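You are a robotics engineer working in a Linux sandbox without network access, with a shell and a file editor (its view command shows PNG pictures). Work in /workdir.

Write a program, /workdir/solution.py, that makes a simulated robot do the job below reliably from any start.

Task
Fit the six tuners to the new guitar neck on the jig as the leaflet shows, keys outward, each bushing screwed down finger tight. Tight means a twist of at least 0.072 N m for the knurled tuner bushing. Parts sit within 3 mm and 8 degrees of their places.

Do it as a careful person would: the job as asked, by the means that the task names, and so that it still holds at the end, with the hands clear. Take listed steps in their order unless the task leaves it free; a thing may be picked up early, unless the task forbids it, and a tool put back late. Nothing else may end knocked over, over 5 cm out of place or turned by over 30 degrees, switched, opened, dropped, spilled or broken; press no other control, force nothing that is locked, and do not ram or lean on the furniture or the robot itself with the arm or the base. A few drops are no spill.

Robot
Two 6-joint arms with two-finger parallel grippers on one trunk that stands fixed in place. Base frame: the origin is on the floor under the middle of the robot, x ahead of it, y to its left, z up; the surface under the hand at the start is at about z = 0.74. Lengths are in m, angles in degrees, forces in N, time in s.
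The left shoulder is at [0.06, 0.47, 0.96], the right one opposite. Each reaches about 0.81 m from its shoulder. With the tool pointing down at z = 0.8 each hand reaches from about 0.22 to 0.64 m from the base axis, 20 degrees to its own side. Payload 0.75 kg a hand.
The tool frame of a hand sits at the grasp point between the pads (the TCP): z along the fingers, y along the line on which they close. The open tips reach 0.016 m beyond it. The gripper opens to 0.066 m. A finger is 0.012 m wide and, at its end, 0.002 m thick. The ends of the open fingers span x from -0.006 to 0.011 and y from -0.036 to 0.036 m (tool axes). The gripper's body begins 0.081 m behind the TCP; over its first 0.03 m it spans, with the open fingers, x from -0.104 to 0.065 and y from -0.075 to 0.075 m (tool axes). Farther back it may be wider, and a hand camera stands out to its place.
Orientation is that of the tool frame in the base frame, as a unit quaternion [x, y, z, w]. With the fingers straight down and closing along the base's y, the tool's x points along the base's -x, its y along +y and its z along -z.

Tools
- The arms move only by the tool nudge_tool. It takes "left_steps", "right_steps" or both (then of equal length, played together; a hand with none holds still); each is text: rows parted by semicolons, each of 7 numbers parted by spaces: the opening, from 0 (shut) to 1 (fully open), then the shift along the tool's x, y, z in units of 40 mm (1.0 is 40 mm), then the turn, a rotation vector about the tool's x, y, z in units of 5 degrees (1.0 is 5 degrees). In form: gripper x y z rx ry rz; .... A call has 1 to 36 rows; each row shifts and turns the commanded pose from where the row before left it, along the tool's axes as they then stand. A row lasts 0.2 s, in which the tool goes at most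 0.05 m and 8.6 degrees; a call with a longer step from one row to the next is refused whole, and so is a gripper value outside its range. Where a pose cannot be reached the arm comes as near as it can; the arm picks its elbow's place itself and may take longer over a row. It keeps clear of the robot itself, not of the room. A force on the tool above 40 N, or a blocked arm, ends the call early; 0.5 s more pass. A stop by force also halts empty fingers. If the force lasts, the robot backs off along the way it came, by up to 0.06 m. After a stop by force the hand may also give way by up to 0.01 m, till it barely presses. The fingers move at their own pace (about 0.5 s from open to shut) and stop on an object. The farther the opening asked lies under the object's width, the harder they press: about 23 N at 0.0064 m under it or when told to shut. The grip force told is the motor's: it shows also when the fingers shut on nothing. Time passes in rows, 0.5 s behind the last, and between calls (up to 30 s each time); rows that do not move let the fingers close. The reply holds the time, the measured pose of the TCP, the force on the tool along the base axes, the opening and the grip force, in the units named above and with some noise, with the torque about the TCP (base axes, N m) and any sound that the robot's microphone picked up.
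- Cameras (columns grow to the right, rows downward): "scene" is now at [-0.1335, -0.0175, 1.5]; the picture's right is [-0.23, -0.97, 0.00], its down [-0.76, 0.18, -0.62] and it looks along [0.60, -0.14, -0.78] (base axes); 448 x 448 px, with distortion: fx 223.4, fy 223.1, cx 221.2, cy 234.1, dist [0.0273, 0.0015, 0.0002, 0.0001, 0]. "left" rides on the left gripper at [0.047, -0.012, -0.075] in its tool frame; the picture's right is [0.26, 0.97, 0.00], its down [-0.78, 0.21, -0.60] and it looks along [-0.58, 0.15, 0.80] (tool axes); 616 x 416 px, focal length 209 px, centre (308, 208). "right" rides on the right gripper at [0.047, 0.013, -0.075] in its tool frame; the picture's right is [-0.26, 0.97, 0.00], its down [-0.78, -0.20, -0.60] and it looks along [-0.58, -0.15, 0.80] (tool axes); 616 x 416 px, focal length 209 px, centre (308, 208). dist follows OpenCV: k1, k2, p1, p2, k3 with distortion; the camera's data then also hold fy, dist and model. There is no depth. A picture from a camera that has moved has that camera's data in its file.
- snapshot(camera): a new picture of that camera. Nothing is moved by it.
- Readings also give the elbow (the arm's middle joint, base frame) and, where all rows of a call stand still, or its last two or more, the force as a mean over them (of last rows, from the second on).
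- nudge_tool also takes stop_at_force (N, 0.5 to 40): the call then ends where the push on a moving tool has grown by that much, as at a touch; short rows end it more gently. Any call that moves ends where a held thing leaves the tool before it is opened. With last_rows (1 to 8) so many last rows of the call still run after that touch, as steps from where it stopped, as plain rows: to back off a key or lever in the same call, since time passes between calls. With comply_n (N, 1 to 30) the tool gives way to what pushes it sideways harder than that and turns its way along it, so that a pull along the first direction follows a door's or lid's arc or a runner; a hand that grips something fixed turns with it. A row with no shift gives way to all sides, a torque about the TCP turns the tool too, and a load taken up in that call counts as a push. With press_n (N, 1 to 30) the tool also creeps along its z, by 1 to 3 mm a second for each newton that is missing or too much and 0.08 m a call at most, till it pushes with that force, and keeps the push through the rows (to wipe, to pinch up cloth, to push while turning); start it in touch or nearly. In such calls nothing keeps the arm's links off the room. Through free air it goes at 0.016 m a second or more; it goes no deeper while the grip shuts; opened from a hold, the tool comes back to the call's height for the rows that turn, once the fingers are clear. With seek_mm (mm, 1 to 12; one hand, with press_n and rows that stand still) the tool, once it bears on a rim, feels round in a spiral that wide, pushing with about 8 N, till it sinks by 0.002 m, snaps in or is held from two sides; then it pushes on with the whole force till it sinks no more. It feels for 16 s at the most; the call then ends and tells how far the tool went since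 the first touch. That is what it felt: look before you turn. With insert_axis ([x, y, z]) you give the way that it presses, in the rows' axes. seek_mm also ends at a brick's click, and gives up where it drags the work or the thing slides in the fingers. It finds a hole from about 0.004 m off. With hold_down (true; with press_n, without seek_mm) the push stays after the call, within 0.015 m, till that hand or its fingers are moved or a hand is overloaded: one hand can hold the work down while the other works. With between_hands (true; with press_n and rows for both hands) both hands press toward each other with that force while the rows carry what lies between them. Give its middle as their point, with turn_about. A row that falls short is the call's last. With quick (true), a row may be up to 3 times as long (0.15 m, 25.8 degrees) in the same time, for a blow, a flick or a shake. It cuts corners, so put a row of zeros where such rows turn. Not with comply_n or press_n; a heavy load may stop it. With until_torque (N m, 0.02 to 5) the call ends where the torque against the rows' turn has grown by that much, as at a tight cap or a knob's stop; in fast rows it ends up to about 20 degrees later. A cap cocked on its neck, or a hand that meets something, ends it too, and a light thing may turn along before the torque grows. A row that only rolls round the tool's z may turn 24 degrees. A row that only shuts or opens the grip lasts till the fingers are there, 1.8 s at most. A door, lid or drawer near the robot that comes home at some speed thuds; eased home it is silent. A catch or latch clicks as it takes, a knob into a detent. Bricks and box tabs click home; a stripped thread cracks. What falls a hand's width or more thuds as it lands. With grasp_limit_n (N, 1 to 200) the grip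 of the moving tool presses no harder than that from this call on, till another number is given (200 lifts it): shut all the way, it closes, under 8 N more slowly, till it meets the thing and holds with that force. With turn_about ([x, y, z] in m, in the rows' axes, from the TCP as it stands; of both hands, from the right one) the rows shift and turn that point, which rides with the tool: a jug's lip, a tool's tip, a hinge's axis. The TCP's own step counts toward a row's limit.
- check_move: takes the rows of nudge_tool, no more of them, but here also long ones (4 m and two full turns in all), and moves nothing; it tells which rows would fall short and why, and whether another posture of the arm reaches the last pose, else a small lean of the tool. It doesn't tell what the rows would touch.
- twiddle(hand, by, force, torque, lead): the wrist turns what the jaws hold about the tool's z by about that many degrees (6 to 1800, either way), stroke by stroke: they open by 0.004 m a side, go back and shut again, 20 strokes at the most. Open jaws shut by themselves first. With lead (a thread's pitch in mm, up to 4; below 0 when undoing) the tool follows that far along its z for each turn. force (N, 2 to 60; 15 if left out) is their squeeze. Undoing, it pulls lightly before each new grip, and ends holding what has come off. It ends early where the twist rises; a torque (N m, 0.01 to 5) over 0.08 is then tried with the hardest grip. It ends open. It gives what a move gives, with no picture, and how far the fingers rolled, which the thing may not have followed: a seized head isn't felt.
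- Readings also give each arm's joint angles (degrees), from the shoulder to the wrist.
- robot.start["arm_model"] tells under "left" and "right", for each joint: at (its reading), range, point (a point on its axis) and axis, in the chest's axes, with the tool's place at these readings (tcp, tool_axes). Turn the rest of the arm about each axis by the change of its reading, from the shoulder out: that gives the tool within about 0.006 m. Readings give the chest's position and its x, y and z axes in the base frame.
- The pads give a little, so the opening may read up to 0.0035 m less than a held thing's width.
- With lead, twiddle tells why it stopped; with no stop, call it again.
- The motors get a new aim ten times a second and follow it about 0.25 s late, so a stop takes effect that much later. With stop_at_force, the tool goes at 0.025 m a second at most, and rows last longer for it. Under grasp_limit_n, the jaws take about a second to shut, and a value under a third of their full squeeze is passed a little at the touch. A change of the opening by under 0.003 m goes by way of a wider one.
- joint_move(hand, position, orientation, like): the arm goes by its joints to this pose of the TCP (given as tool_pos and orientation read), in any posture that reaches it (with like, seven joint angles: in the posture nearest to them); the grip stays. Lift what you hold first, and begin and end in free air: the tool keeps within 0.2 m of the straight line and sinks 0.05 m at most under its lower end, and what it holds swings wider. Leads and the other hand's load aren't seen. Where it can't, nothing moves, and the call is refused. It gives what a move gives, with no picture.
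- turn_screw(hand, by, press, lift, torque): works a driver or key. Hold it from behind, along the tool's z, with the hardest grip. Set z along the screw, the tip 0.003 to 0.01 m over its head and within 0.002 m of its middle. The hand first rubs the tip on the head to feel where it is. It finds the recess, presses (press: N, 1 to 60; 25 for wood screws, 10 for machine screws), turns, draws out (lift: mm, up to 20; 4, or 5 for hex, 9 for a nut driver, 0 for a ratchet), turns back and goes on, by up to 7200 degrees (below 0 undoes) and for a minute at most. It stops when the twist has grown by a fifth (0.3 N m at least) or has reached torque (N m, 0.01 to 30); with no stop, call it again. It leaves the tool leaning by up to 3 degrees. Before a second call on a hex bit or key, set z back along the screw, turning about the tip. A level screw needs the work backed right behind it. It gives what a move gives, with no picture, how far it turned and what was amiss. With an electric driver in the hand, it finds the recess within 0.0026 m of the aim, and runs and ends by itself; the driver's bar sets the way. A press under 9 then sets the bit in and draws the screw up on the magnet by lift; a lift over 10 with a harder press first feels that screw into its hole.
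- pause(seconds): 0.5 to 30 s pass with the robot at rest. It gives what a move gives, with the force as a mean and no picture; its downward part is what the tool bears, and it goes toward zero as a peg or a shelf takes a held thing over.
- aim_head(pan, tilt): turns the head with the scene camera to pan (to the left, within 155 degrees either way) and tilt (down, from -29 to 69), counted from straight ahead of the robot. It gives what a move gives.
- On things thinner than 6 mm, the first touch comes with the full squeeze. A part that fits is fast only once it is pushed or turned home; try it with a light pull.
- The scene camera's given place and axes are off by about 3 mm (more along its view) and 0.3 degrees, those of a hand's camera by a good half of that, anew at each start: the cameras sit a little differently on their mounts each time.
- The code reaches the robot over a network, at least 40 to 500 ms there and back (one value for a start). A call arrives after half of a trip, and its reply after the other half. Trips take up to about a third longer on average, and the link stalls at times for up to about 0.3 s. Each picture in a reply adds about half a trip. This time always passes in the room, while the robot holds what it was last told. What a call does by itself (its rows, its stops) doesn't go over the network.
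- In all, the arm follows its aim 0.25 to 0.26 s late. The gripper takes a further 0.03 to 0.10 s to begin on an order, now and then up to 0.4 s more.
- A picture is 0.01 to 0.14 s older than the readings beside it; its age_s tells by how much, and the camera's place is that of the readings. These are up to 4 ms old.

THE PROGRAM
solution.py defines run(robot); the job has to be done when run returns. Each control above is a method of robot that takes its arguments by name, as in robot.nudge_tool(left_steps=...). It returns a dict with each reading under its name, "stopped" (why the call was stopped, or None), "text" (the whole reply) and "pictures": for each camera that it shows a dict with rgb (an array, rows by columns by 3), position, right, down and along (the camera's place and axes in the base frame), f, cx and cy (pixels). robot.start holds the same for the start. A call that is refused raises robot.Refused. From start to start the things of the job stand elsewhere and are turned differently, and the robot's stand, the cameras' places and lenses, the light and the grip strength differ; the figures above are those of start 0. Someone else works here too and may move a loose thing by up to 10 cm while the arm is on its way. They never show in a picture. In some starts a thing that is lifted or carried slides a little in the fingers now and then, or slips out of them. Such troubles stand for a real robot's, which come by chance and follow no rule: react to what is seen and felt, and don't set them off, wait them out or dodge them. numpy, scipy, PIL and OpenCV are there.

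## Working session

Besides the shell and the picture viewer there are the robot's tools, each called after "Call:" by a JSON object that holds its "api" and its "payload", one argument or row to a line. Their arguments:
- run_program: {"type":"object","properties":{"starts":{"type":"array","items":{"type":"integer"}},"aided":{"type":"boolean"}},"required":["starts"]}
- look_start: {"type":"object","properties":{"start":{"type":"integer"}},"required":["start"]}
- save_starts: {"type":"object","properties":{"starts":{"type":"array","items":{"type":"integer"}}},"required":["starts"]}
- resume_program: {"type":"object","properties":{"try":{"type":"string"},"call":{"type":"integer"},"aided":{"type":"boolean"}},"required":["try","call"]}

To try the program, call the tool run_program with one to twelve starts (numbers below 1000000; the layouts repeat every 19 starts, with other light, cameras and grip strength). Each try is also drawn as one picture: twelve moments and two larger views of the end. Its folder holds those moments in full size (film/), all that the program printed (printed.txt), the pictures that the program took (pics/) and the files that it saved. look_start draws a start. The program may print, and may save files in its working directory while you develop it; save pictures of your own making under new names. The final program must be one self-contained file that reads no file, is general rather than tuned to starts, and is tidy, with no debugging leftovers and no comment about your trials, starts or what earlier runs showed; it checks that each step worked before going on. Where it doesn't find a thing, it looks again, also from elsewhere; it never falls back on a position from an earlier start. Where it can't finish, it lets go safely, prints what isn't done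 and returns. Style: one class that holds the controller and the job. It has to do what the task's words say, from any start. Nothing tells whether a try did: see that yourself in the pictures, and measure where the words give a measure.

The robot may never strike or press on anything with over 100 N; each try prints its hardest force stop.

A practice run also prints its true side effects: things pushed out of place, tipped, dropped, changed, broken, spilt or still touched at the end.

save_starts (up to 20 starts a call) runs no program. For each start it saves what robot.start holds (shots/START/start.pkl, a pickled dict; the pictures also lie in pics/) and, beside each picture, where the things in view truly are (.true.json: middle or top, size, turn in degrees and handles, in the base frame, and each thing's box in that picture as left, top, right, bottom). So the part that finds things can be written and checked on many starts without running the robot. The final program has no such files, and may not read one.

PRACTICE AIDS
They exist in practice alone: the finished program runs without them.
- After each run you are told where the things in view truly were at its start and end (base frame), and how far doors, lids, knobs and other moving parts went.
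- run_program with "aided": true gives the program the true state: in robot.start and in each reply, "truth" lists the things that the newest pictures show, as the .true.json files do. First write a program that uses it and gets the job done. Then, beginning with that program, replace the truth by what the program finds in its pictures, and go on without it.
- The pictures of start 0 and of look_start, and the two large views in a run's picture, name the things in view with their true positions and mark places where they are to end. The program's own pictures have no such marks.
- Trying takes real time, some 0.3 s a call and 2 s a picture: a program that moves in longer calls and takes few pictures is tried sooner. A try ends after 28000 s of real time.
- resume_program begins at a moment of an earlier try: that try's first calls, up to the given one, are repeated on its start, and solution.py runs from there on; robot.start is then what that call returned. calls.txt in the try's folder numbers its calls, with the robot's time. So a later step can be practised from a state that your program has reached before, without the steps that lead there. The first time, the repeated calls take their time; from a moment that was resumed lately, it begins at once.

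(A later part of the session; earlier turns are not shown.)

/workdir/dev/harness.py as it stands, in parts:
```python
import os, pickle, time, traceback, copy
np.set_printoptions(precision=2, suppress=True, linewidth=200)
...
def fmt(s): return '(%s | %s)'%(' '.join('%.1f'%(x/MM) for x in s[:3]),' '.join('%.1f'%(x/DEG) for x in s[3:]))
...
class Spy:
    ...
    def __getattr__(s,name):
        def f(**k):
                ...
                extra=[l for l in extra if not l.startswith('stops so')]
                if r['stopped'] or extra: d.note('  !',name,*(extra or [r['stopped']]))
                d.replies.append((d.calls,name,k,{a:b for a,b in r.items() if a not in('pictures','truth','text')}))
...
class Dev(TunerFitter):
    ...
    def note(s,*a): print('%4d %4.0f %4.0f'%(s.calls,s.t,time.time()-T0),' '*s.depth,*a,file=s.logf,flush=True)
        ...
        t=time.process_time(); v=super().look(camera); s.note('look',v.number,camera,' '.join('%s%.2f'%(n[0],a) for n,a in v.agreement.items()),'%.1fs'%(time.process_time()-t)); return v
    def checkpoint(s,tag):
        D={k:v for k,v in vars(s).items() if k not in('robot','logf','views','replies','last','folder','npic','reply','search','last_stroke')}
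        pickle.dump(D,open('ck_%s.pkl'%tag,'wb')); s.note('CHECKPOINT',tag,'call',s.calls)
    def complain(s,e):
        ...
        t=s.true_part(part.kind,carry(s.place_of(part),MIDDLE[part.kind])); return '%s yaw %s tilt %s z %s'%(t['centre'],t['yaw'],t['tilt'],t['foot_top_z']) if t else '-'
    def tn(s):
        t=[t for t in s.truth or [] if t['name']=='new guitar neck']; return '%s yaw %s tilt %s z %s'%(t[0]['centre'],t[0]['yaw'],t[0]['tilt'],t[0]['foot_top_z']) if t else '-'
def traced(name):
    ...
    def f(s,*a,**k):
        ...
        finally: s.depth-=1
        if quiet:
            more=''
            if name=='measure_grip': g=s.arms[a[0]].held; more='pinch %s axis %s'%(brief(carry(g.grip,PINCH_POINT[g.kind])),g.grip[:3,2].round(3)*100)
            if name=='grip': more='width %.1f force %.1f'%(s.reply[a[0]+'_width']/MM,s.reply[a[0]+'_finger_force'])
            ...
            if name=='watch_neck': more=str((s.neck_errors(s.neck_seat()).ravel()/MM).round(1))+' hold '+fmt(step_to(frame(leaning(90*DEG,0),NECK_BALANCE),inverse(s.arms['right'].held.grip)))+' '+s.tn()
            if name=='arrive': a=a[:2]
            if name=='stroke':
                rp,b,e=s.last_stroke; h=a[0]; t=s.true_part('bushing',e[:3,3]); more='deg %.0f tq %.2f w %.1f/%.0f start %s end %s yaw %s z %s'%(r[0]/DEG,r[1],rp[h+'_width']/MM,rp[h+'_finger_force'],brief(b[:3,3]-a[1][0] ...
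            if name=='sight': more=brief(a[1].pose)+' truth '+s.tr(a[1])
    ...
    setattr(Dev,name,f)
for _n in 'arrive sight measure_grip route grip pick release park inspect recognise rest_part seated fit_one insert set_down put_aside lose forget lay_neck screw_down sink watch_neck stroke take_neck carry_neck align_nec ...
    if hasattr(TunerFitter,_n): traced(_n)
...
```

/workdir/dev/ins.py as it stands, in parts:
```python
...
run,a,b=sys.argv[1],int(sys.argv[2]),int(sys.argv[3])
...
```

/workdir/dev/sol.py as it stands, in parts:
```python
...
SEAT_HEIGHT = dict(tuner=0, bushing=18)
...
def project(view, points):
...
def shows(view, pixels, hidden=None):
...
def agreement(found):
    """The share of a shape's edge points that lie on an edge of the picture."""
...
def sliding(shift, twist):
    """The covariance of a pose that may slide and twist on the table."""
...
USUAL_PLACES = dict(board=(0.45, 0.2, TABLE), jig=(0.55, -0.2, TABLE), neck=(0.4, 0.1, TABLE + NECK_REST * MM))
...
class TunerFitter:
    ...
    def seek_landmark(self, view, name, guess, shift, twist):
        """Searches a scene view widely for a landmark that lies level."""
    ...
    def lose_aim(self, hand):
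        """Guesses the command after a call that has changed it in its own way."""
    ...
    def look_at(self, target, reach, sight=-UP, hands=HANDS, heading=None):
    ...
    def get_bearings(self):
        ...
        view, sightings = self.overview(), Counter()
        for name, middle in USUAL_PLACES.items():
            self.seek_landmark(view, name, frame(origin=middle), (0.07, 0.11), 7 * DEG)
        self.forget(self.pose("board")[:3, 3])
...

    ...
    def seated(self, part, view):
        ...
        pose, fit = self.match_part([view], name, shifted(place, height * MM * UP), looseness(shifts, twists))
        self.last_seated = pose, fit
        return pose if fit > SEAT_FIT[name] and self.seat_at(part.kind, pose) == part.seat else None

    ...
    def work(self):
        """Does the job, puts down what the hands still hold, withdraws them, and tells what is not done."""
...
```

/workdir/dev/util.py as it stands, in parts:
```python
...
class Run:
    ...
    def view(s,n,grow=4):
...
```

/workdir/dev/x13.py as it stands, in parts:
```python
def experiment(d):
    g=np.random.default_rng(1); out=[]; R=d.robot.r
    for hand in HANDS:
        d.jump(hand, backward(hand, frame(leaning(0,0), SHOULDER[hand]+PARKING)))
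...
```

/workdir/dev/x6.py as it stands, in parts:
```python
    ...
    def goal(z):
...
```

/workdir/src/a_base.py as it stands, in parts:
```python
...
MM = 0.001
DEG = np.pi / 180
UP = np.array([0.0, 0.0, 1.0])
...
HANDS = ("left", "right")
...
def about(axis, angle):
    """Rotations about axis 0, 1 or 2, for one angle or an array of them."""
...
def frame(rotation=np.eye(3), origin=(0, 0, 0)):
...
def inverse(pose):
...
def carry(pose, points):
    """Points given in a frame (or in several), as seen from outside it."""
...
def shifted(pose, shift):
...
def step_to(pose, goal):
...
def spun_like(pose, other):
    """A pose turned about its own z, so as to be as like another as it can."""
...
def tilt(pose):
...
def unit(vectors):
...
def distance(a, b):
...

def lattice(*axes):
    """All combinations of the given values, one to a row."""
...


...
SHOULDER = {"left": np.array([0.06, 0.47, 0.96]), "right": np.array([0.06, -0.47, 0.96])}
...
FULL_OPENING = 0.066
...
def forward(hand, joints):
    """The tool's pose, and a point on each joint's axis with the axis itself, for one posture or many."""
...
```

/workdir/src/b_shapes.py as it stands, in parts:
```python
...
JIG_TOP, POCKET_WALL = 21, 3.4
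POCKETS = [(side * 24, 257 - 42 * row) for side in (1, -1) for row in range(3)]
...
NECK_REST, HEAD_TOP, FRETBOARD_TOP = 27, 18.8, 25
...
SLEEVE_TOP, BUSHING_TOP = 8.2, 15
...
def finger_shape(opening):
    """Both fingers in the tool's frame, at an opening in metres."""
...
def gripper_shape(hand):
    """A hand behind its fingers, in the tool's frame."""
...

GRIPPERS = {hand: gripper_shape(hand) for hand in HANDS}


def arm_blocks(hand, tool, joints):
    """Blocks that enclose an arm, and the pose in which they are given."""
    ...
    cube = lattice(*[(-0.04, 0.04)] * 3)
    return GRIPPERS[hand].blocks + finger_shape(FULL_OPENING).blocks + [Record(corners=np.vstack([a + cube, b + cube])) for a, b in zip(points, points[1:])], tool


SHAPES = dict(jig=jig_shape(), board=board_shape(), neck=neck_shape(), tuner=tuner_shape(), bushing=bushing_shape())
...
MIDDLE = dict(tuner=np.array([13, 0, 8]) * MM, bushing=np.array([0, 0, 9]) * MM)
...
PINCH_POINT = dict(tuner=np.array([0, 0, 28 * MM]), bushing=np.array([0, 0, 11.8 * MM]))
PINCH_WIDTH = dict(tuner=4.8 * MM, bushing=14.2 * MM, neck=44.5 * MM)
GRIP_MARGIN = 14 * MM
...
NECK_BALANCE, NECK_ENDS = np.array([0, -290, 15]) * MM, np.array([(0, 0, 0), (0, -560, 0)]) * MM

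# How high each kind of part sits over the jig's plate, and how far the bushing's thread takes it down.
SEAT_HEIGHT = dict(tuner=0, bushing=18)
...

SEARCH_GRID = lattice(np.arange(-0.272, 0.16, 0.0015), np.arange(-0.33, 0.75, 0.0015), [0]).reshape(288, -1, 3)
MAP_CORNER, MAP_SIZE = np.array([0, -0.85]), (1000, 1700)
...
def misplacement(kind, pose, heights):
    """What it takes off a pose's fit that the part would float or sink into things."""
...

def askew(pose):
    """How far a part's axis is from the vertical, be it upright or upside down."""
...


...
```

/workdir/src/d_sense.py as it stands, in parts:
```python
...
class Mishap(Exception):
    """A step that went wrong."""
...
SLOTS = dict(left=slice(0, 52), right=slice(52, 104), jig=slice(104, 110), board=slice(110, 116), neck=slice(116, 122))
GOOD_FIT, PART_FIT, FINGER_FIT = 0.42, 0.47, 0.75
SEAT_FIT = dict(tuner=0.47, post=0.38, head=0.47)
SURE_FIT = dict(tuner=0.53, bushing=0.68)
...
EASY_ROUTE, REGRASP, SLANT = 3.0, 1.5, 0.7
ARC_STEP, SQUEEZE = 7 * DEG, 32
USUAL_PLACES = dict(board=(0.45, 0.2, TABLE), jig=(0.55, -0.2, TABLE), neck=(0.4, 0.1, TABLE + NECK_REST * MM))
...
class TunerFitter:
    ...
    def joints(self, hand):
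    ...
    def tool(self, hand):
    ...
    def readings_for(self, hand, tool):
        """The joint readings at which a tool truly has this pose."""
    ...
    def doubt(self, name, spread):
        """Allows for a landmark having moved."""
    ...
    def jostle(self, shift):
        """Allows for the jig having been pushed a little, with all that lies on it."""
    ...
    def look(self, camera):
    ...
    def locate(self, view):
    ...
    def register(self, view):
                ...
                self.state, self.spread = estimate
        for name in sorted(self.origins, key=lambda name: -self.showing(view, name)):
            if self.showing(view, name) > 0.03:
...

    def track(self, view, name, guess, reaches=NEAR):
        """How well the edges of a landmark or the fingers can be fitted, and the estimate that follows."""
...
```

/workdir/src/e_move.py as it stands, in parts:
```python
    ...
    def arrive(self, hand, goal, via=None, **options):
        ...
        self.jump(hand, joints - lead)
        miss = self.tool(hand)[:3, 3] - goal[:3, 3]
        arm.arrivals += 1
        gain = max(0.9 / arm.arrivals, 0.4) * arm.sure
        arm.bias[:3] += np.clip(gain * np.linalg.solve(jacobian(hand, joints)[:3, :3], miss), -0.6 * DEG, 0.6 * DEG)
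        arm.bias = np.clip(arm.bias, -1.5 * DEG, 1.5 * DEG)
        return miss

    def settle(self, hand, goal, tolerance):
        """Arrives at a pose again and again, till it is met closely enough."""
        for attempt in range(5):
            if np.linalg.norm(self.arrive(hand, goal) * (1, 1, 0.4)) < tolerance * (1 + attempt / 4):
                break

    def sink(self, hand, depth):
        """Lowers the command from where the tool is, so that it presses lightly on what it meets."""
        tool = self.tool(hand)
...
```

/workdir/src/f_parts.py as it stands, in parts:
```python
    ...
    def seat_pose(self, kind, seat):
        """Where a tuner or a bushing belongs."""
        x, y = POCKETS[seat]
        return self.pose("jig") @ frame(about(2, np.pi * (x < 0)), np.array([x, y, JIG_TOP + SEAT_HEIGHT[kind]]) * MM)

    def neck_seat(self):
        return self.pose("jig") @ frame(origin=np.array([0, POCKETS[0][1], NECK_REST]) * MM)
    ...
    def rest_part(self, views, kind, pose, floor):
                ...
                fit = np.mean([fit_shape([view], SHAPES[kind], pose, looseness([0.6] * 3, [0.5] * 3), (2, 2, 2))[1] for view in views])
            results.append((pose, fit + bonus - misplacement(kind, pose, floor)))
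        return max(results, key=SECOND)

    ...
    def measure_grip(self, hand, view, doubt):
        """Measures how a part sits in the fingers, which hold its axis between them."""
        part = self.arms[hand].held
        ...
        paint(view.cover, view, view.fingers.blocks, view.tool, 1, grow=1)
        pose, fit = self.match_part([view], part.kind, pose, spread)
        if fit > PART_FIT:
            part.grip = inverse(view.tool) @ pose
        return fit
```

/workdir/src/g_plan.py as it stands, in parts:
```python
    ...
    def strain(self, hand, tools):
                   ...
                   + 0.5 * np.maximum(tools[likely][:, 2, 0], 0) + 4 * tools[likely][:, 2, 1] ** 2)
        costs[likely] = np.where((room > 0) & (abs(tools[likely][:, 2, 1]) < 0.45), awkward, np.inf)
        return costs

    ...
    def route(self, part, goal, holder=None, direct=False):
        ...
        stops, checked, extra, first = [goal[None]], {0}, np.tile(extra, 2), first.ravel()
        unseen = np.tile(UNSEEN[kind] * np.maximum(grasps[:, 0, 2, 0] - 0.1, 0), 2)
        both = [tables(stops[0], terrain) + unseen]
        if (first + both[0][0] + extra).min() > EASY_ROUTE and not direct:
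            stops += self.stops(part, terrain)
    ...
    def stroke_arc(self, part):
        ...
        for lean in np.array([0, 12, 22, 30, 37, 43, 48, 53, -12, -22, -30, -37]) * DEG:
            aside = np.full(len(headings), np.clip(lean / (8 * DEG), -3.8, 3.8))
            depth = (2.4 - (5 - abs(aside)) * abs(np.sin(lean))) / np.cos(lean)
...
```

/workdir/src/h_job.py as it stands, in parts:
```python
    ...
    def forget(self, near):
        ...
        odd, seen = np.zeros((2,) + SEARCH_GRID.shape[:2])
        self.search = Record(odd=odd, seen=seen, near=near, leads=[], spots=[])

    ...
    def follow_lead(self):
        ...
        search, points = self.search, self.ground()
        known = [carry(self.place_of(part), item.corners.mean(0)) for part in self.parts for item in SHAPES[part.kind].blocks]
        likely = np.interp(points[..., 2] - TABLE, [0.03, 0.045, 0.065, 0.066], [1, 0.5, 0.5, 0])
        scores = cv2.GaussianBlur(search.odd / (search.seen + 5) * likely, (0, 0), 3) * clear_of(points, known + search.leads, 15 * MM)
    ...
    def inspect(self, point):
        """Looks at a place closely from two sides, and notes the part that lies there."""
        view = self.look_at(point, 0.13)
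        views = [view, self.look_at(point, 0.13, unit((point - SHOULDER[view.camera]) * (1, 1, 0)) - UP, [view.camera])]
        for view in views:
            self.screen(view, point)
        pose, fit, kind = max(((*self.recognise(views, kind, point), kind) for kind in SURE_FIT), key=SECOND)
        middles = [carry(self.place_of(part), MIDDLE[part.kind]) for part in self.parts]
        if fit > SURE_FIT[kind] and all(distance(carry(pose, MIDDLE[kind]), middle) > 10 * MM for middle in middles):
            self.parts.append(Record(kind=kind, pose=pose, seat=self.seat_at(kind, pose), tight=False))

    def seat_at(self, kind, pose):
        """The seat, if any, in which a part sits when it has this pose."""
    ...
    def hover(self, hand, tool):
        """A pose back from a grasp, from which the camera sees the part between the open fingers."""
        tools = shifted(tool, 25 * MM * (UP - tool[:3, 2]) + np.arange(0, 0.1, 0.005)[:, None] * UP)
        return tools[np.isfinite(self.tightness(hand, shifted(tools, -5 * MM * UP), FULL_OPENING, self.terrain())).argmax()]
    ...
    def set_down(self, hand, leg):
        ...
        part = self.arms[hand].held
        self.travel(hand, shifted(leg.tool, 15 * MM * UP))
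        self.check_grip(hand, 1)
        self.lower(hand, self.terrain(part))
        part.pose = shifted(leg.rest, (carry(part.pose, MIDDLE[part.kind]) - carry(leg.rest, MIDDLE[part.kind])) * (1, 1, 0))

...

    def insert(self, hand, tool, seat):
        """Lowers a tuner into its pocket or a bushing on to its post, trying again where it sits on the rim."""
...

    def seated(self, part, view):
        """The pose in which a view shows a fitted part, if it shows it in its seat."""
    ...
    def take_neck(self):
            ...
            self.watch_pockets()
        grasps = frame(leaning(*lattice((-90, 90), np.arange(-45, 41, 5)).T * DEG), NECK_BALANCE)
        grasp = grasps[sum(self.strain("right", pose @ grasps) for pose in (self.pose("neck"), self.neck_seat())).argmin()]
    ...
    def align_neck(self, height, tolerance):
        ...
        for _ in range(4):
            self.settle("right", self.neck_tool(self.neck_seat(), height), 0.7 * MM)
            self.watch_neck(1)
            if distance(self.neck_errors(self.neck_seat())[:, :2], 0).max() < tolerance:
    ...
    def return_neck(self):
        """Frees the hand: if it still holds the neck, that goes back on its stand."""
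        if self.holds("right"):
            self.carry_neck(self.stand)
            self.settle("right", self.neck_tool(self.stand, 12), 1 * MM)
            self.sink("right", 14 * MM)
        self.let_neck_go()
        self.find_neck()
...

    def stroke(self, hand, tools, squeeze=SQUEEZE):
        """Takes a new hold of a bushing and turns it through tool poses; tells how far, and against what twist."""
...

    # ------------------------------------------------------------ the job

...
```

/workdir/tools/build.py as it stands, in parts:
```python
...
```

```bash
cd /workdir; python - <<'E'
import sys; sys.path.insert(0,'/workdir/tools'); from sub import sub
sub('b_shapes.py',
('''def arm_blocks(hand, tool, joints):''','''def beam_gap(hand, tools):
    """How far an open hand stays from the beam across the robot's front, at poses as they read."""
    points = carry(tools, np.vstack([GRIPPERS[hand].corners, OPEN_FINGERS.corners]))
    return np.hypot(*np.maximum(points[..., ::2] - BEAM_EDGE, 0).T).min(0)


def backed(tools):
    """Tool poses drawn back along the fingers and raised."""
    return shifted(tools, 25 * MM * (UP - tools[..., :3, 2]))


def arm_blocks(hand, tool, joints):'''),
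('''GRIPPERS = {hand: gripper_shape(hand) for hand in HANDS}
''','''GRIPPERS = {hand: gripper_shape(hand) for hand in HANDS}
OPEN_FINGERS = finger_shape(FULL_OPENING)
BEAM_EDGE, BEAM_GAP = (0.15, 0.83), 35 * MM
'''),
('finger_shape(FULL_OPENING).blocks + [Record','OPEN_FINGERS.blocks + [Record'),
(('# How high each kind of part sits','SEARCH_GRID'),'''# Each kind of part is fitted to a landmark, at a height in its frame.
SEAT_BASE = dict(tuner=("jig", (0, 0, JIG_TOP)), bushing=("neck", (0, -POCKETS[0][1], HEAD_TOP - SLEEVE_TOP)))
RIM_HEIGHT = dict(tuner=POCKET_WALL * MM, bushing=22.6 * MM)
PLUNGE = dict(tuner=5.5 * MM, bushing=8.5 * MM)
ENTRY = dict(tuner=1.6 * MM, bushing=3.3 * MM)
CAPTURE = dict(tuner=0.8 * MM, bushing=1.8 * MM)
AIMING_ERROR = dict(tuner=np.array([0.7, 0.55]) * MM, bushing=np.array([1.7, 0.9]) * MM)
DEPTH_BLUR = dict(tuner=0.8 * MM, bushing=2.5 * MM)
RELEASE_HEIGHT = dict(tuner=0, bushing=7 * MM)
SEAT_SLACK = dict(tuner=2 * MM, bushing=12 * MM)
SEAT_PLAY = dict(tuner=(1, (0.6, 0.6, 1.5), (3, 3, 3)), post=(0, (0.8, 0.8, 0.3), (0, 0, 0)), head=(2, (0.7, 0.7, 3), (0.5, 0.5, 0)))
STOP_ROOM = dict(tuner=36 * MM, bushing=22 * MM)
UNSEEN = dict(tuner=12, bushing=2)
GRAZING = dict(tuner=0, bushing=0.15 / DEG)
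AIM = dict(tuner=0.4 * MM, bushing=0.6 * MM)
THREAD_LENGTH, THREAD_TURN, SPARE_TURN = 3 * MM, 1080 * DEG, 150 * DEG

'''))
sub('d_sense.py',
('ARC_STEP, SQUEEZE = 7 * DEG, 32','ARC_STEP, SHORT_STROKE, SQUEEZE = 7 * DEG, 4, 24'),
('GOOD_FIT, PART_FIT, FINGER_FIT = 0.42, 0.47, 0.75','CLEAR_FIT, GOOD_FIT, PART_FIT, FINGER_FIT = 0.65, 0.42, 0.47, 0.75'),
(('        for name in sorted(self.origins, key=lambda name: -self.showing','    def track('),'''        names = sorted((name for name in self.origins if self.showing(view, name) > 0.03), key=partial(self.showing, view))
        doubtful = [name for name in names[::-1] if not self.register_landmark(view, name, CLEAR_FIT)]
        for name in sorted(doubtful, key=lambda name: name == "jig" and self.pockets_covered()):
            self.register_landmark(view, name, GOOD_FIT)
        self.locate(view)

    def register_landmark(self, view, name, least):
        """Fits the estimate to a landmark, and tells whether that is settled; if less than a clear fit will do, it may have moved."""
        state, spread = self.state, self.spread.copy()
        view.cover = self.cover(view, name)
        best = self.track(view, name, self.match(view, name) if self.blur(view, name) > 2.5 else state)
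        if best[0] is None:
            return True
        if max(best[0], least) < CLEAR_FIT and not (name == "jig" and self.pockets_covered()):
            if name == "neck" and self.neck_laid:
                self.jostle(8 * MM)
            else:
                self.doubt(name, sliding(8, 1.5))
            again = self.track(view, name, self.match(view, name))
            if again[0] is not None and again[0] > best[0] + 0.1:
                best = again
        view.agreement[name] = best[0]
        self.state, self.spread = best[1:] if best[0] > least else (state, spread)
        return best[0] > least

'''))
sub('e_move.py',
(('        miss = self.tool(hand)[:3, 3] - goal[:3, 3]','    def sink('),'''        arm.arrivals += 1
        gain = max(0.9 / arm.arrivals, 0.4) * arm.sure
        arm.bias += np.clip(gain * (self.joints(hand) - joints), -0.6 * DEG, 0.6 * DEG)
        arm.bias = np.clip(arm.bias, -1.5 * DEG, 1.5 * DEG)

    def settle(self, hand, goal, tolerance, points=np.zeros((1, 3))):
        """Arrives at a pose again and again, till points that ride with the tool are near enough to their places."""
        for attempt in range(5):
            self.arrive(hand, goal)
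            misses = carry(self.tool(hand), points) - carry(goal, points)
            if distance(misses * (1, 1, 0.4), 0).max() < tolerance * (1 + attempt / 4):
                break

'''))
sub('f_parts.py',
(('        x, y = POCKETS[seat]\n','    def neck_seat'),'''        (x, y), (landmark, origin) = POCKETS[seat], SEAT_BASE[kind]
        return self.pose(landmark) @ frame(about(2, np.pi * (x < 0)), np.add(origin, (x, y, 0)) * MM)

'''),
('''            results.append((pose, fit + bonus - misplacement(kind, pose, floor)))
''','''            shown = np.mean([shows(view, project(view, carry(pose, SHAPES[kind].points)), view.cover) for view in views])
            results.append((pose, fit + bonus - misplacement(kind, pose, floor) - max(0.5 - shown, 0)))
'''),
('''        pose, fit = self.match_part([view], part.kind, pose, spread)
        if fit > PART_FIT:
            part.grip = inverse(view.tool) @ pose
''','''        pose, fit = self.match_part([view], part.kind, pose, spread)
        if fit > PART_FIT:
            before, after = carry(view.tool, pinch), carry(pose, PINCH_POINT[part.kind])
            sight, blur = unit(after - view.pose[:3, 3]), DEPTH_BLUR[part.kind]
            part.grip = inverse(view.tool) @ shifted(pose, np.clip((before - after) @ sight, -blur, blur) * sight)
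'''),
('''        """Measures how a part sits in the fingers, which hold its axis between them."""''',
'''        """Measures how a part sits in the fingers; a small change of its distance from the camera is not believed."""'''))
sub('g_plan.py',
('''        costs[likely] = np.where((room > 0) & (abs(tools[likely][:, 2, 1]) < 0.45), awkward, np.inf)
''','''        able = (room > 0) & (abs(tools[likely][:, 2, 1]) < 0.45)
        near = able & (tools[likely][:, 0, 3] < 0.4)
        read = forward(hand, joints[near])[0]
        able[near] = np.minimum(beam_gap(hand, read), beam_gap(hand, backed(read))) > BEAM_GAP
        costs[likely] = np.where(able, awkward, np.inf)
'''),
('''        unseen = np.tile(UNSEEN[kind] * np.maximum(grasps[:, 0, 2, 0] - 0.1, 0), 2)
''','''        unseen = np.tile(UNSEEN[kind] * np.maximum(grasps[:, 0, 2, 0] - 0.1, 0)
                         + GRAZING[kind] * np.maximum(130 * DEG - tilt(grasps[:, 0]), 0), 2)
'''),
('np.clip(lean / (8 * DEG), -3.8, 3.8))','np.sign(lean) * np.interp(abs(lean) / DEG, (0, 22, 48), (0, 1, 4.2)))'))
sub('h_job.py',
('''        middles = [carry(self.place_of(part), MIDDLE[part.kind]) for part in self.parts]
        if fit > SURE_FIT[kind] and all(distance(carry(pose, MIDDLE[kind]), middle) > 10 * MM for middle in middles):
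''','''        if fit > SURE_FIT[kind] and self.vacant(kind, pose):
'''),
('''    def seat_at(self, kind, pose):''','''    def vacant(self, kind, pose):
        """Whether a part at this pose would keep out of those that are known, but for a bushing on its post."""
        others = [part for part in self.parts if part.kind == kind or self.bare(part) != "post"]
        return all(distance(cores(kind, pose)[:, None], cores(part.kind, self.place_of(part))).min() > 9 * MM for part in others)

    def seat_at(self, kind, pose):'''),
('''        known = [carry(self.place_of(part), item.corners.mean(0)) for part in self.parts for item in SHAPES[part.kind].blocks]
''','''        known = [core for part in self.parts for core in cores(part.kind, self.place_of(part))]
'''),
('''shifted(tool, 25 * MM * (UP - tool[:3, 2]) + np.arange(0, 0.1, 0.005)[:, None] * UP)''','''shifted(backed(tool), np.arange(0, 0.1, 0.005)[:, None] * UP)'''),
('''        self.travel(hand, shifted(leg.tool, 15 * MM * UP))
        self.check_grip(hand, 1)
''','''        self.travel(hand, shifted(leg.tool, 15 * MM * UP))
        self.check_hold(hand)
        self.measure_grip(hand, self.look(hand), 1.5)
'''),
(('    def insert(self, hand, tool, seat):','    def seated('),'''    def offset(self, part, seat):
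        return (self.place_of(part) - self.seat_pose(part.kind, seat))[:3, 3]

    def over_seat(self, part, seat, tool, shift):
        """The pose, much like a given one, of the hand that holds a part at a shift from its seat."""
        pose = self.seat_pose(part.kind, seat)
        return shifted(spun_like(pose, tool @ part.grip) if part.kind == "bushing" else pose, shift) @ inverse(part.grip)

    def insert(self, hand, tool, seat):
        """Lowers a tuner into its pocket or a bushing on to its post; where it lands on the rim, tries the next likely spot."""
        part = self.arms[hand].held
        kind, rim = part.kind, RIM_HEIGHT[part.kind]
        self.travel(hand, self.over_seat(part, seat, tool, (rim + 11 * MM) * UP))
        spots, chances = aiming_spots(kind, carry(tool @ part.grip, PINCH_POINT[kind]) - (tool @ self.arms[hand].mount)[:3, 3])
        highest = rim
        for attempt in range(8):
            if max(self.check_grip(hand, 1).agreement.get(name, 0) for name in ("jig", "neck")) < 0.35:
                self.oriented = self.neck_laid
                raise Mishap("the jig is not where it was")
            aim = spots[np.argmax(capture(kind, spots[:, None], spots) @ chances)]
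            self.settle(hand, self.over_seat(part, seat, tool, aim + (rim + 3.5 * MM) * UP), AIM[kind])
            self.sink(hand, self.offset(part, seat)[2] - rim + PLUNGE[kind])
            self.jostle(0.3 * MM)
            self.check_hold(hand)
            self.measure_grip(hand, self.look(hand), 1)
            landing = self.offset(part, seat)
            if landing[2] < highest - ENTRY[kind] + 0.2 * MM * attempt and self.push_home(hand, seat):
                break
            highest = np.clip(landing[2] - 0.6 * MM, highest, rim + 2 * MM)
            chances *= 1 - 0.85 * capture(kind, spots, landing)
            self.rise(hand, rim + 10 * MM - min(self.offset(part, seat)[2], rim))
        else:
            raise Mishap(f"a {kind} does not go in")
        self.release(hand)
        part.seat = seat
        self.grip(hand, FULL_OPENING)
        self.check_seat(part, self.look(hand))

    def push_home(self, hand, seat):
        """Lowers a part that has entered its seat to where it can be let go, and tells whether it got there."""
        part = self.arms[hand].held
        for _ in range(3):
            height = self.offset(part, seat)[2] - RELEASE_HEIGHT[part.kind]
            if height > 2 * MM:
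                self.sink(hand, min(height, 7 * MM))
        return self.offset(part, seat)[2] < RELEASE_HEIGHT[part.kind] + 5 * MM

'''),
('np.arange(-45, 41, 5)','np.arange(-35, 31, 5)'),
('''            self.settle("right", self.neck_tool(self.neck_seat(), height), 0.7 * MM)
''','''            ends = carry(self.arms["right"].held.grip, NECK_ENDS)
            self.settle("right", self.neck_tool(self.neck_seat(), height), 0.8 * MM, ends)
'''),
('''        if self.holds("right"):
            self.carry_neck(self.stand)
''','''        if self.holds("right"):
            self.jump("right", self.joints("right"))
            self.rise("right", 30 * MM)
            self.carry_neck(self.stand)
'''),
(('    def stroke(self, hand, tools','    # ------------------------------------------------------------ the job'),'''    def stroke(self, hand, tools):
        """Takes a new hold of a bushing and turns it through tool poses; tells how far, if it kept its hold."""
        nearest = np.argmin([np.linalg.norm(step_to(self.tool(hand), tool)[3:]) for tool in tools])
        way_back = [self.readings_for(hand, tool) for tool in shifted(tools[nearest:0:-1], 7 * MM * UP)]
        self.arrive(hand, tools[0], way_back, opening=PINCH_WIDTH["bushing"] + GRIP_MARGIN)
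        before = self.tool(hand)
        self.follow(hand, [self.readings_for(hand, tool) for tool in shifted(tools[1:], -1.5 * MM * UP)],
                    opening=0, grasp_limit_n=SQUEEZE)
        gripped = abs(self.reply[hand + "_width"] - PINCH_WIDTH["bushing"]) < 2.5 * MM
        return -step_to(before, self.tool(hand))[5] * gripped

    def turn_bushing(self, hand, arc, pose, part):
        """Gives a bushing some strokes: long ones while it runs freely, short ones as it gets tight and the fingers slip."""
        turned, free = 0, np.clip(part.to_go, 0, THREAD_TURN)
        for _ in range(7):
            steps = int(np.clip(part.to_go / ARC_STEP, SHORT_STROKE, SHORT_STROKE if part.stiff else len(arc)))
            drop = THREAD_LENGTH * min(turned, free) / THREAD_TURN
            angle = self.stroke(hand, shifted(pose, -drop * UP) @ arc[max(len(arc) - steps - 1, 0) // 2:][:steps + 1])
            turned, part.to_go = turned + angle, part.to_go - angle
            part.stiff = angle == 0 or part.stiff and part.to_go < THREAD_TURN / 2
            if angle == 0 or turned > 380 * DEG or part.to_go < -SPARE_TURN:
                break
        self.grip(hand, PINCH_WIDTH["bushing"] + GRIP_MARGIN)
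        self.rise(hand, 25 * MM)
        self.jostle(0.3 * MM)

    def screw_down(self, part):
        """Turns a bushing till it is down on the neck, and on by a spare angle through which the fingers slip on it."""
        hand, arc = self.stroke_arc(part)
        self.travel(hand, shifted(self.place_of(part) @ arc[len(arc) // 2], 25 * MM * UP), FULL_OPENING)
        for slack in np.linspace(1.3, 2.1, 16) * MM:
            pose = self.check_seat(part, self.look(hand))
            height = (pose - self.place_of(part))[2, 3]
            if height > slack:
                part.to_go = max(part.to_go, min((height - slack) / THREAD_LENGTH, 1) * THREAD_TURN)
            if part.to_go < -SPARE_TURN:
                part.tight = True
                return
            self.turn_bushing(hand, arc, frame(self.place_of(part)[:3, :3], pose[:3, 3]), part)
        raise Mishap("a bushing does not go down")

'''),
('seat=self.seat_at(kind, pose), tight=False))','seat=self.seat_at(kind, pose), to_go=THREAD_TURN, stiff=False, tight=False))'))
sub('b_shapes.py',
('''def askew(pose):''','''def cores(kind, pose):
    """The middles of the blocks of which a part is made."""
    return carry(pose, [item.corners.mean(0) for item in SHAPES[kind].blocks])


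def aiming_spots(kind, sight):
    """Shifts by which the aim at a seat may be off, more along the line of sight than across it, and their chances."""
    draws, along = lattice(*[np.linspace(-2.5, 2.5, 17)] * 2), unit(sight * (1, 1, 0))
    return (draws * AIMING_ERROR[kind]) @ [along, np.cross(UP, along)], (1 + (draws ** 2).sum(1) / 5) ** -3.5


def capture(kind, spots, landing):
    """How likely a part goes in from where it lands, if its seat is at these spots."""
    return np.exp(-(distance(spots[..., :2], landing[..., :2]) / CAPTURE[kind]) ** 4)


def askew(pose):'''))
E
python tools/build.py; grep -n "SEAT_HEIGHT" src/*.py dev/*.py | grep -v "^dev/sol" | cut -c1-110; cat dev/mock.py
```

```text
2171 lines
dev/ins.py:11:        seats=[v['marks']['jig']@frame(about(2,np.pi*(x<0)),np.array([x,y,21+SEAT_HEIGHT[k]])*MM
"""Runs the job's control flow against ideal kinematics with stubbed vision, from a ck_parts checkpoint."""
import sys,os; os.makedirs('/tmp/mock',exist_ok=True)
from ck import *
exec(open('/workdir/dev/harness.py').read().replace('def fmt','def fmt_').replace('fmt(','fmt_(').replace('def tpose','def tpose_'))
from scipy.spatial.transform import Rotation
class Robot:
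    class Refused(Exception): pass
    def __init__(s): s.q={h:backward(h,frame(leaning(0,0),SHOULDER[h]+PARKING)) for h in HANDS}; s.w={h:.066 for h in HANDS}; s.t=0; s.start=s.read()
    def read(s):
        r=dict(t=s.t,stopped=None,text='')
        for h in HANDS:
            j=s.q[h]+slack(h,s.q[h])[0]; r[h+'_joint angles']=np.insert(j*JOINT_SIGNS[h]/DEG,2,0); r[h+'_tool_pos']=forward(h,j)[0][:3,3]
            r[h+'_width']=s.w[h]; r[h+'_finger_force']=0; r[h+'_ft_torque']=[0,0,0]; r[h+'_force']=[0,0,0]
        return r
    def joint_move(s,hand,position,orientation,like): s.q[hand]=np.delete(like,2)*DEG*JOINT_SIGNS[hand]; s.t+=1.2; return s.read()
    def aim_head(s,**k): return s.read()
    def nudge_tool(s,left_steps=None,right_steps=None,**k):
        h='left' if left_steps else 'right'; T=forward(h,s.q[h])[0]
        for row in (left_steps or right_steps).split(';'):
            v=np.array(row.split(),float); assert 0<=v[0]<=1 and np.linalg.norm(v[1:4])*40<50 and np.linalg.norm(v[4:])*5<8.6,row
            T=T@frame(turn(v[4:]*5*DEG),v[1:4]*.04); s.t+=.2
            if v[0]==0 and s.w[h]>0:
                p=s.f.tool(h)[:3,3]; near=min(s.f.parts,key=lambda a:distance(carry(s.f.place_of(a),PINCH_POINT[a.kind]),p))
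                if s.f.arms[h].held is None: s.w[h]=PINCH_WIDTH[near.kind if distance(s.f.place_of(near)[:3,3],p)<.05 else 'neck']
            elif v[0]: s.w[h]=v[0]*.066
        s.q[h]=backward(h,T); s.t+=.9; return s.read()
class Mock(Dev):
    def look(s,c): s.drift(c,s.joints(c)); return Record(camera=c,agreement=dict(jig=.8,neck=.8,board=.9),pose=s.tool(c),tool=s.tool(c),hidden=np.zeros((9,9),np.uint8))
    snapshot=lambda s,c: None
    def scan(s,v): pass
    def screen(s,*a): pass
    def seek_landmark(s,*a): pass
    def finish(s): pass
    def checkpoint(s,t): pass
    def follow_lead(s): return False
    def rest_part(s,views,kind,pose,floor): return pose,.9
    def match_part(s,views,name,pose,spread): return shifted(pose,-SEAT_PLAY[name][0]*MM*UP),.9
    def measure_grip(s,*a): return .9
    def check_neck(s): s.expect('neck',s.neck_seat(),sliding(1,.1)); super().check_neck()
if __name__=='__main__':
  for run in sys.argv[1:]:
    os.chdir('/tmp/mock'); old=load(run,'parts') if '/' not in run else load(*run.split('/')); r=Robot(); f=Mock.__new__(Mock); vars(f).update(vars(old)); r.f=f
    f.calls=0;f.t=0;f.views=[];f.replies=[];f.truth=None;f.depth=0;f.logf=open('/tmp/mock/%s.txt'%run.replace('/','_'),'w'); f.robot=Spy(r,f); f.reply=r.start
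    f.oriented,f.inspected,f.patience,f.setbacks=True,False,10,0; f.forget(f.pose('board')[:3,3])
    for h in HANDS: f.lose_aim(h); f.arms[h].bias[:]=0
    t=time.process_time(); f.work(); print(run,'sim %.0f cpu %.0f calls %d'%(r.t,time.process_time()-t,f.calls))
```

```bash
cd /workdir; python - <<'E'
import sys; sys.path.insert(0,'/workdir/tools'); from sub import sub
sub('h_job.py',
(('    def turn_bushing(self','    def screw_down'),'''    def turn_bushing(self, hand, arc, pose, part):
        """Gives a bushing some strokes, short ones as it gets tight; tells whether the fingers kept their hold."""
        turned, free = 0, max(part.to_go, 0)
        for _ in range(7):
            lowered = shifted(pose, -THREAD_LENGTH * min(turned, free) / THREAD_TURN * UP)
            angle = self.stroke(hand, lowered @ middle(arc, max(int(part.to_go / ARC_STEP), SHORT_STROKE)))
            turned, part.to_go = turned + angle, part.to_go - angle
            if angle == 0 or turned > 380 * DEG or part.to_go < -SPARE_TURN:
                break
        self.grip(hand, PINCH_WIDTH["bushing"] + GRIP_MARGIN)
        self.rise(hand, 25 * MM)
        self.jostle(0.3 * MM)
        return angle != 0

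'''),
('''            self.turn_bushing(hand, arc, frame(self.place_of(part)[:3, :3], pose[:3, 3]), part)
''','''            if not self.turn_bushing(hand, arc, frame(self.place_of(part)[:3, :3], pose[:3, 3]), part):
                arc = middle(arc, SHORT_STROKE)
'''),
('to_go=THREAD_TURN, stiff=False, tight','to_go=THREAD_TURN, tight'),
('        self.last_seated = pose, fit\n',''),
('''        part.seat = seat
''','''        part.seat, part.to_go = seat, THREAD_TURN
'''),
('''        for name, middle in USUAL_PLACES.items():
            self.seek_landmark(view, name, frame(origin=middle),''','''        for name, place in USUAL_PLACES.items():
            self.seek_landmark(view, name, frame(origin=place),'''))
sub('a_base.py',('''def lattice(*axes):''','''def middle(poses, steps):
    """So many steps from the middle of a row of poses."""
    return poses[max(len(poses) - steps - 1, 0) // 2:][:steps + 1]


def lattice(*axes):'''))
s=open('dev/harness.py').read()
s=s.replace("""            if name=='arrive': a=a[:2]
""","""            if name=='arrive': a=a[:2]; more=fmt(step_to(a[1],s.tool(a[0])))
""")
s=s.replace("""rp,b,e=s.last_stroke; h=a[0];""","""h=a[0]; rp,b,e=s.reply,s.arrived,s.tool(h); r=(r,rp[h+'_ft_torque'][2]);""")
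s=s.replace("""        if quiet:
            more=''
""","""        if name=='arrive': s.arrived=s.tool(a[0])
        if quiet:
            more=''
""")
s=s.replace("""    def checkpoint(s,tag):""","""    def match_part(s,*a,**k):
        s.last_seated=r=super().match_part(*a,**k); return r
    def checkpoint(s,tag):""")
s=s.replace("s.note('CHECKPOINT',tag,'call',s.calls)","s.note('CHECKPOINT',tag,'cpu %.0f rss %d'%(time.process_time(),resource.getrusage(0).ru_maxrss/1024),s.tj())")
s=s.replace("import os, pickle,","import resource, os, pickle,")
s=s.replace("""    def tn(s):""","""    def tj(s):
        t=[t for t in s.truth or [] if t['name']=='tuner jig']; return 'jig %s yaw %s'%(t[0]['centre'],t[0]['yaw']) if t else '-'
    def tn(s):""")
s=s.replace("""                if r['stopped'] or extra: d.note""","""                if 'short' in r['text'] and not extra: extra=[l for l in r['text'].split('\\n') if 'short' in l]
                if r['stopped'] or extra: d.note""")
s=s.replace("inspect_work'.split()","inspect_work turn_bushing push_home'.split()")
open('dev/harness.py','w').write(s)
s=open('dev/ins.py').read().replace('21+SEAT_HEIGHT[k]',"21+18*(k=='bushing')"); open('dev/ins.py','w').write(s)
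s=open('dev/mock.py').read().replace("    def match_part(s,views,name,pose,spread): return shifted(pose,-SEAT_PLAY[name][0]*MM*UP),.9","    def match_part(s,views,name,pose,spread): s.last_seated=shifted(pose,-SEAT_PLAY[name][0]*MM*UP),.9; return s.last_seated")
s=s.replace("    for h in HANDS: f.lose_aim(h)","    for p in f.parts: p.to_go=THREAD_TURN\n    for h in HANDS: f.lose_aim(h)")
open('dev/mock.py','w').write(s)
open('dev/x14.py','w').write("def experiment(d):\n    d.work()\n")
E
grep -n "middle" src/*.py | grep -v '"""\|#' | cut -c1-150; python tools/build.py; python tools/lint.py dev/sol.py | head; cd dev; time python mock.py 019_start38 019_start42
```

```text
src/a_base.py:150:def middle(poses, steps):
src/b_shapes.py:186:        middle, shoulder = section(-18.3, 17.7, 4.8, 22.1), section(-25, 26, 4.8, 27)
src/b_shapes.py:187:        blocks += [block(middle, -30, 16.25, FINGER, 1.5, section(-1.4, 8.5, 0.07, 1.5), edges="top side"),
src/b_shapes.py:188:                   block(shoulder, -46, -30, FINGER, top=middle, edges=""),
src/d_sense.py:236:        middle = np.array([0, 0, np.median(shades[:, 2])])
src/d_sense.py:238:            weights = np.exp(-0.5 * (((shades - middle) / (width, width, 0.5)) ** 2).sum(1)) + 1e-9
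src/d_sense.py:239:            middle = weights @ shades / weights.sum()
src/d_sense.py:240:        return middle
src/h_job.py:447:            angle = self.stroke(hand, lowered @ middle(arc, max(int(part.to_go / ARC_STEP), SHORT_STROKE)))
src/h_job.py:469:                arc = middle(arc, SHORT_STROKE)
2175 lines
unused globals ['grasp_set', 'gripper_shape', 'run']
unknown attrs set() unused {'__init__', 'work'}
long lines 48Traceback (most recent call last):
  File "/workdir/dev/mock.py", line 47, in <module>
    t=time.process_time(); f.work(); print(run,'sim %.0f cpu %.0f calls %d'%(r.t,time.process_time()-t,f.calls))
                           ~~~~~~^^
  File "/workdir/dev/sol.py", line 2151, in work
    self.attempt(step)
    ~~~~~~~~~~~~^^^^^^
  File "<string>", line 70, in attempt
  File "/workdir/dev/sol.py", line 2140, in attempt
    step()
    ~~~~^^
  File "<string>", line 92, in f
  File "/workdir/dev/sol.py", line 2093, in screw_down
    if not self.turn_bushing(hand, arc, frame(self.place_of(part)[:3, :3], pose[:3, 3]), part):
           ~~~~~~~~~~~~~~~~~^^^^^^^^^^^^^^^^^^^^^^^^^^^^^^^^^^^^^^^^^^^^^^^^^^^^^^^^^^^^^^^^^^
  File "<string>", line 92, in f
  File "/workdir/dev/sol.py", line 2073, in turn_bushing
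    turned, part.to_go = turned + angle, part.to_go - angle
                         ~~~~~~~^~~~~~~
TypeError: unsupported operand type(s) for +: 'int' and 'tuple'

real	0m16.591s
user	0m15.481s
sys	0m0.673s
```

```bash
cd /workdir; sed -i 's/^def middle(poses/def central(poses/' src/a_base.py; sed -i 's/ middle(arc,/ central(arc,/' src/h_job.py
python - <<'E'
s=open('dev/harness.py').read()
s=s.replace(" r=(r,rp[h+'_ft_torque'][2]);","").replace("(r[0]/DEG,r[1],rp","(r/DEG,rp[h+'_ft_torque'][2],rp")
open('dev/harness.py','w').write(s)
E
python tools/build.py; cd dev; time python mock.py 019_start38 019_start42; grep -A22 "screw_down" /tmp/mock/019_start42.txt | grep -v arrive | cut -c1-140 | head -24
```

```text
2175 lines
Done: the six tuners are fitted and their bushings are tight.
019_start38 sim 1458 cpu 77 calls 706
Done: the six tuners are fitted and their bushings are tight.
019_start42 sim 1676 cpu 143 calls 885
 189  328  120  screw_down bushing@[616  31 785]/0
 189  328  120   stroke_arc -> [left map] 49 deg, lean 48
 190  329  120     ! nudge_tool 
 190  329  120   seated bushing@[616  31 785]/0 namespace(camera='left', agreement={'jig': 0.8, 'neck': 0.8, -> [617  31 778]/180 fit 0.90 (
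 190  329  120   turn_bushing left map [617  31 778]/180 bushing@[616  31 785]/0
 191  331  120        ! nudge_tool 
 192  333  120        ! joint_move 
 193  335  121       ! nudge_tool 
 193  335  121    stroke left ->  deg 49 tq 0.00 w 14.2/0 start [ 2.6 -2.   5.5] end [ 1.5  2.1 -0.6] yaw None z None
 194  338  121        ! nudge_tool 
 195  339  121        ! joint_move 
 196  342  121       ! nudge_tool 
 196  342  121    stroke left ->  deg 49 tq 0.00 w 14.2/0 start [ 0.4 -0.4  1. ] end [ 1.3  2.2 -1. ] yaw None z None
 197  344  121        ! nudge_tool 
 198  345  121        ! joint_move 
 199  348  121       ! nudge_tool 
 199  348  121    stroke left ->  deg 49 tq 0.00 w 14.2/0 start [ 0.2 -0.2  0.6] end [ 1.2  2.3 -1.3] yaw None z None
 200  351  121        ! nudge_tool 
 201  352  121        ! joint_move 
--
 304  546  129  screw_down bushing@[616 -11 785]/0
 304  546  129   stroke_arc -> [left map] 28 deg, lean 48
 304  546  129   park right
 305  551  129      ! nudge_tool 
real	3m44.774s
user	3m41.046s
sys	0m1.720s
```

```bash
cd /workdir; python - <<'E'
import sys; sys.path.insert(0,'/workdir/tools'); from sub import sub
sub('h_job.py',
('self.search = Record(odd=odd, seen=seen, near=near, leads=[], spots=[])','self.search = Record(odd=odd, seen=seen, near=near, leads=[], spots=[], again=self.search is not None)'),
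('''        view = self.look_at(point, 0.13)
        views = [view, self.look_at(point, 0.13, unit((point - SHOULDER[view.camera]) * (1, 1, 0)) - UP, [view.camera])]
''','''        sights = self.generator.normal(size=(2, 3)) * 0.2 * self.search.again - UP
        view = self.look_at(point, 0.13, sights[0])
        views = [view, self.look_at(point, 0.13, unit((point - SHOULDER[view.camera]) * (1, 1, 0)) + sights[1], [view.camera])]
'''))
E
python tools/build.py dev/harness.py dev/x14.py; cp -r src /workdir/cache/src_024; df -h /workdir | tail -1
```

```text
2301 lines
/dev/vda        252G  1.9G   80G   3% /
```

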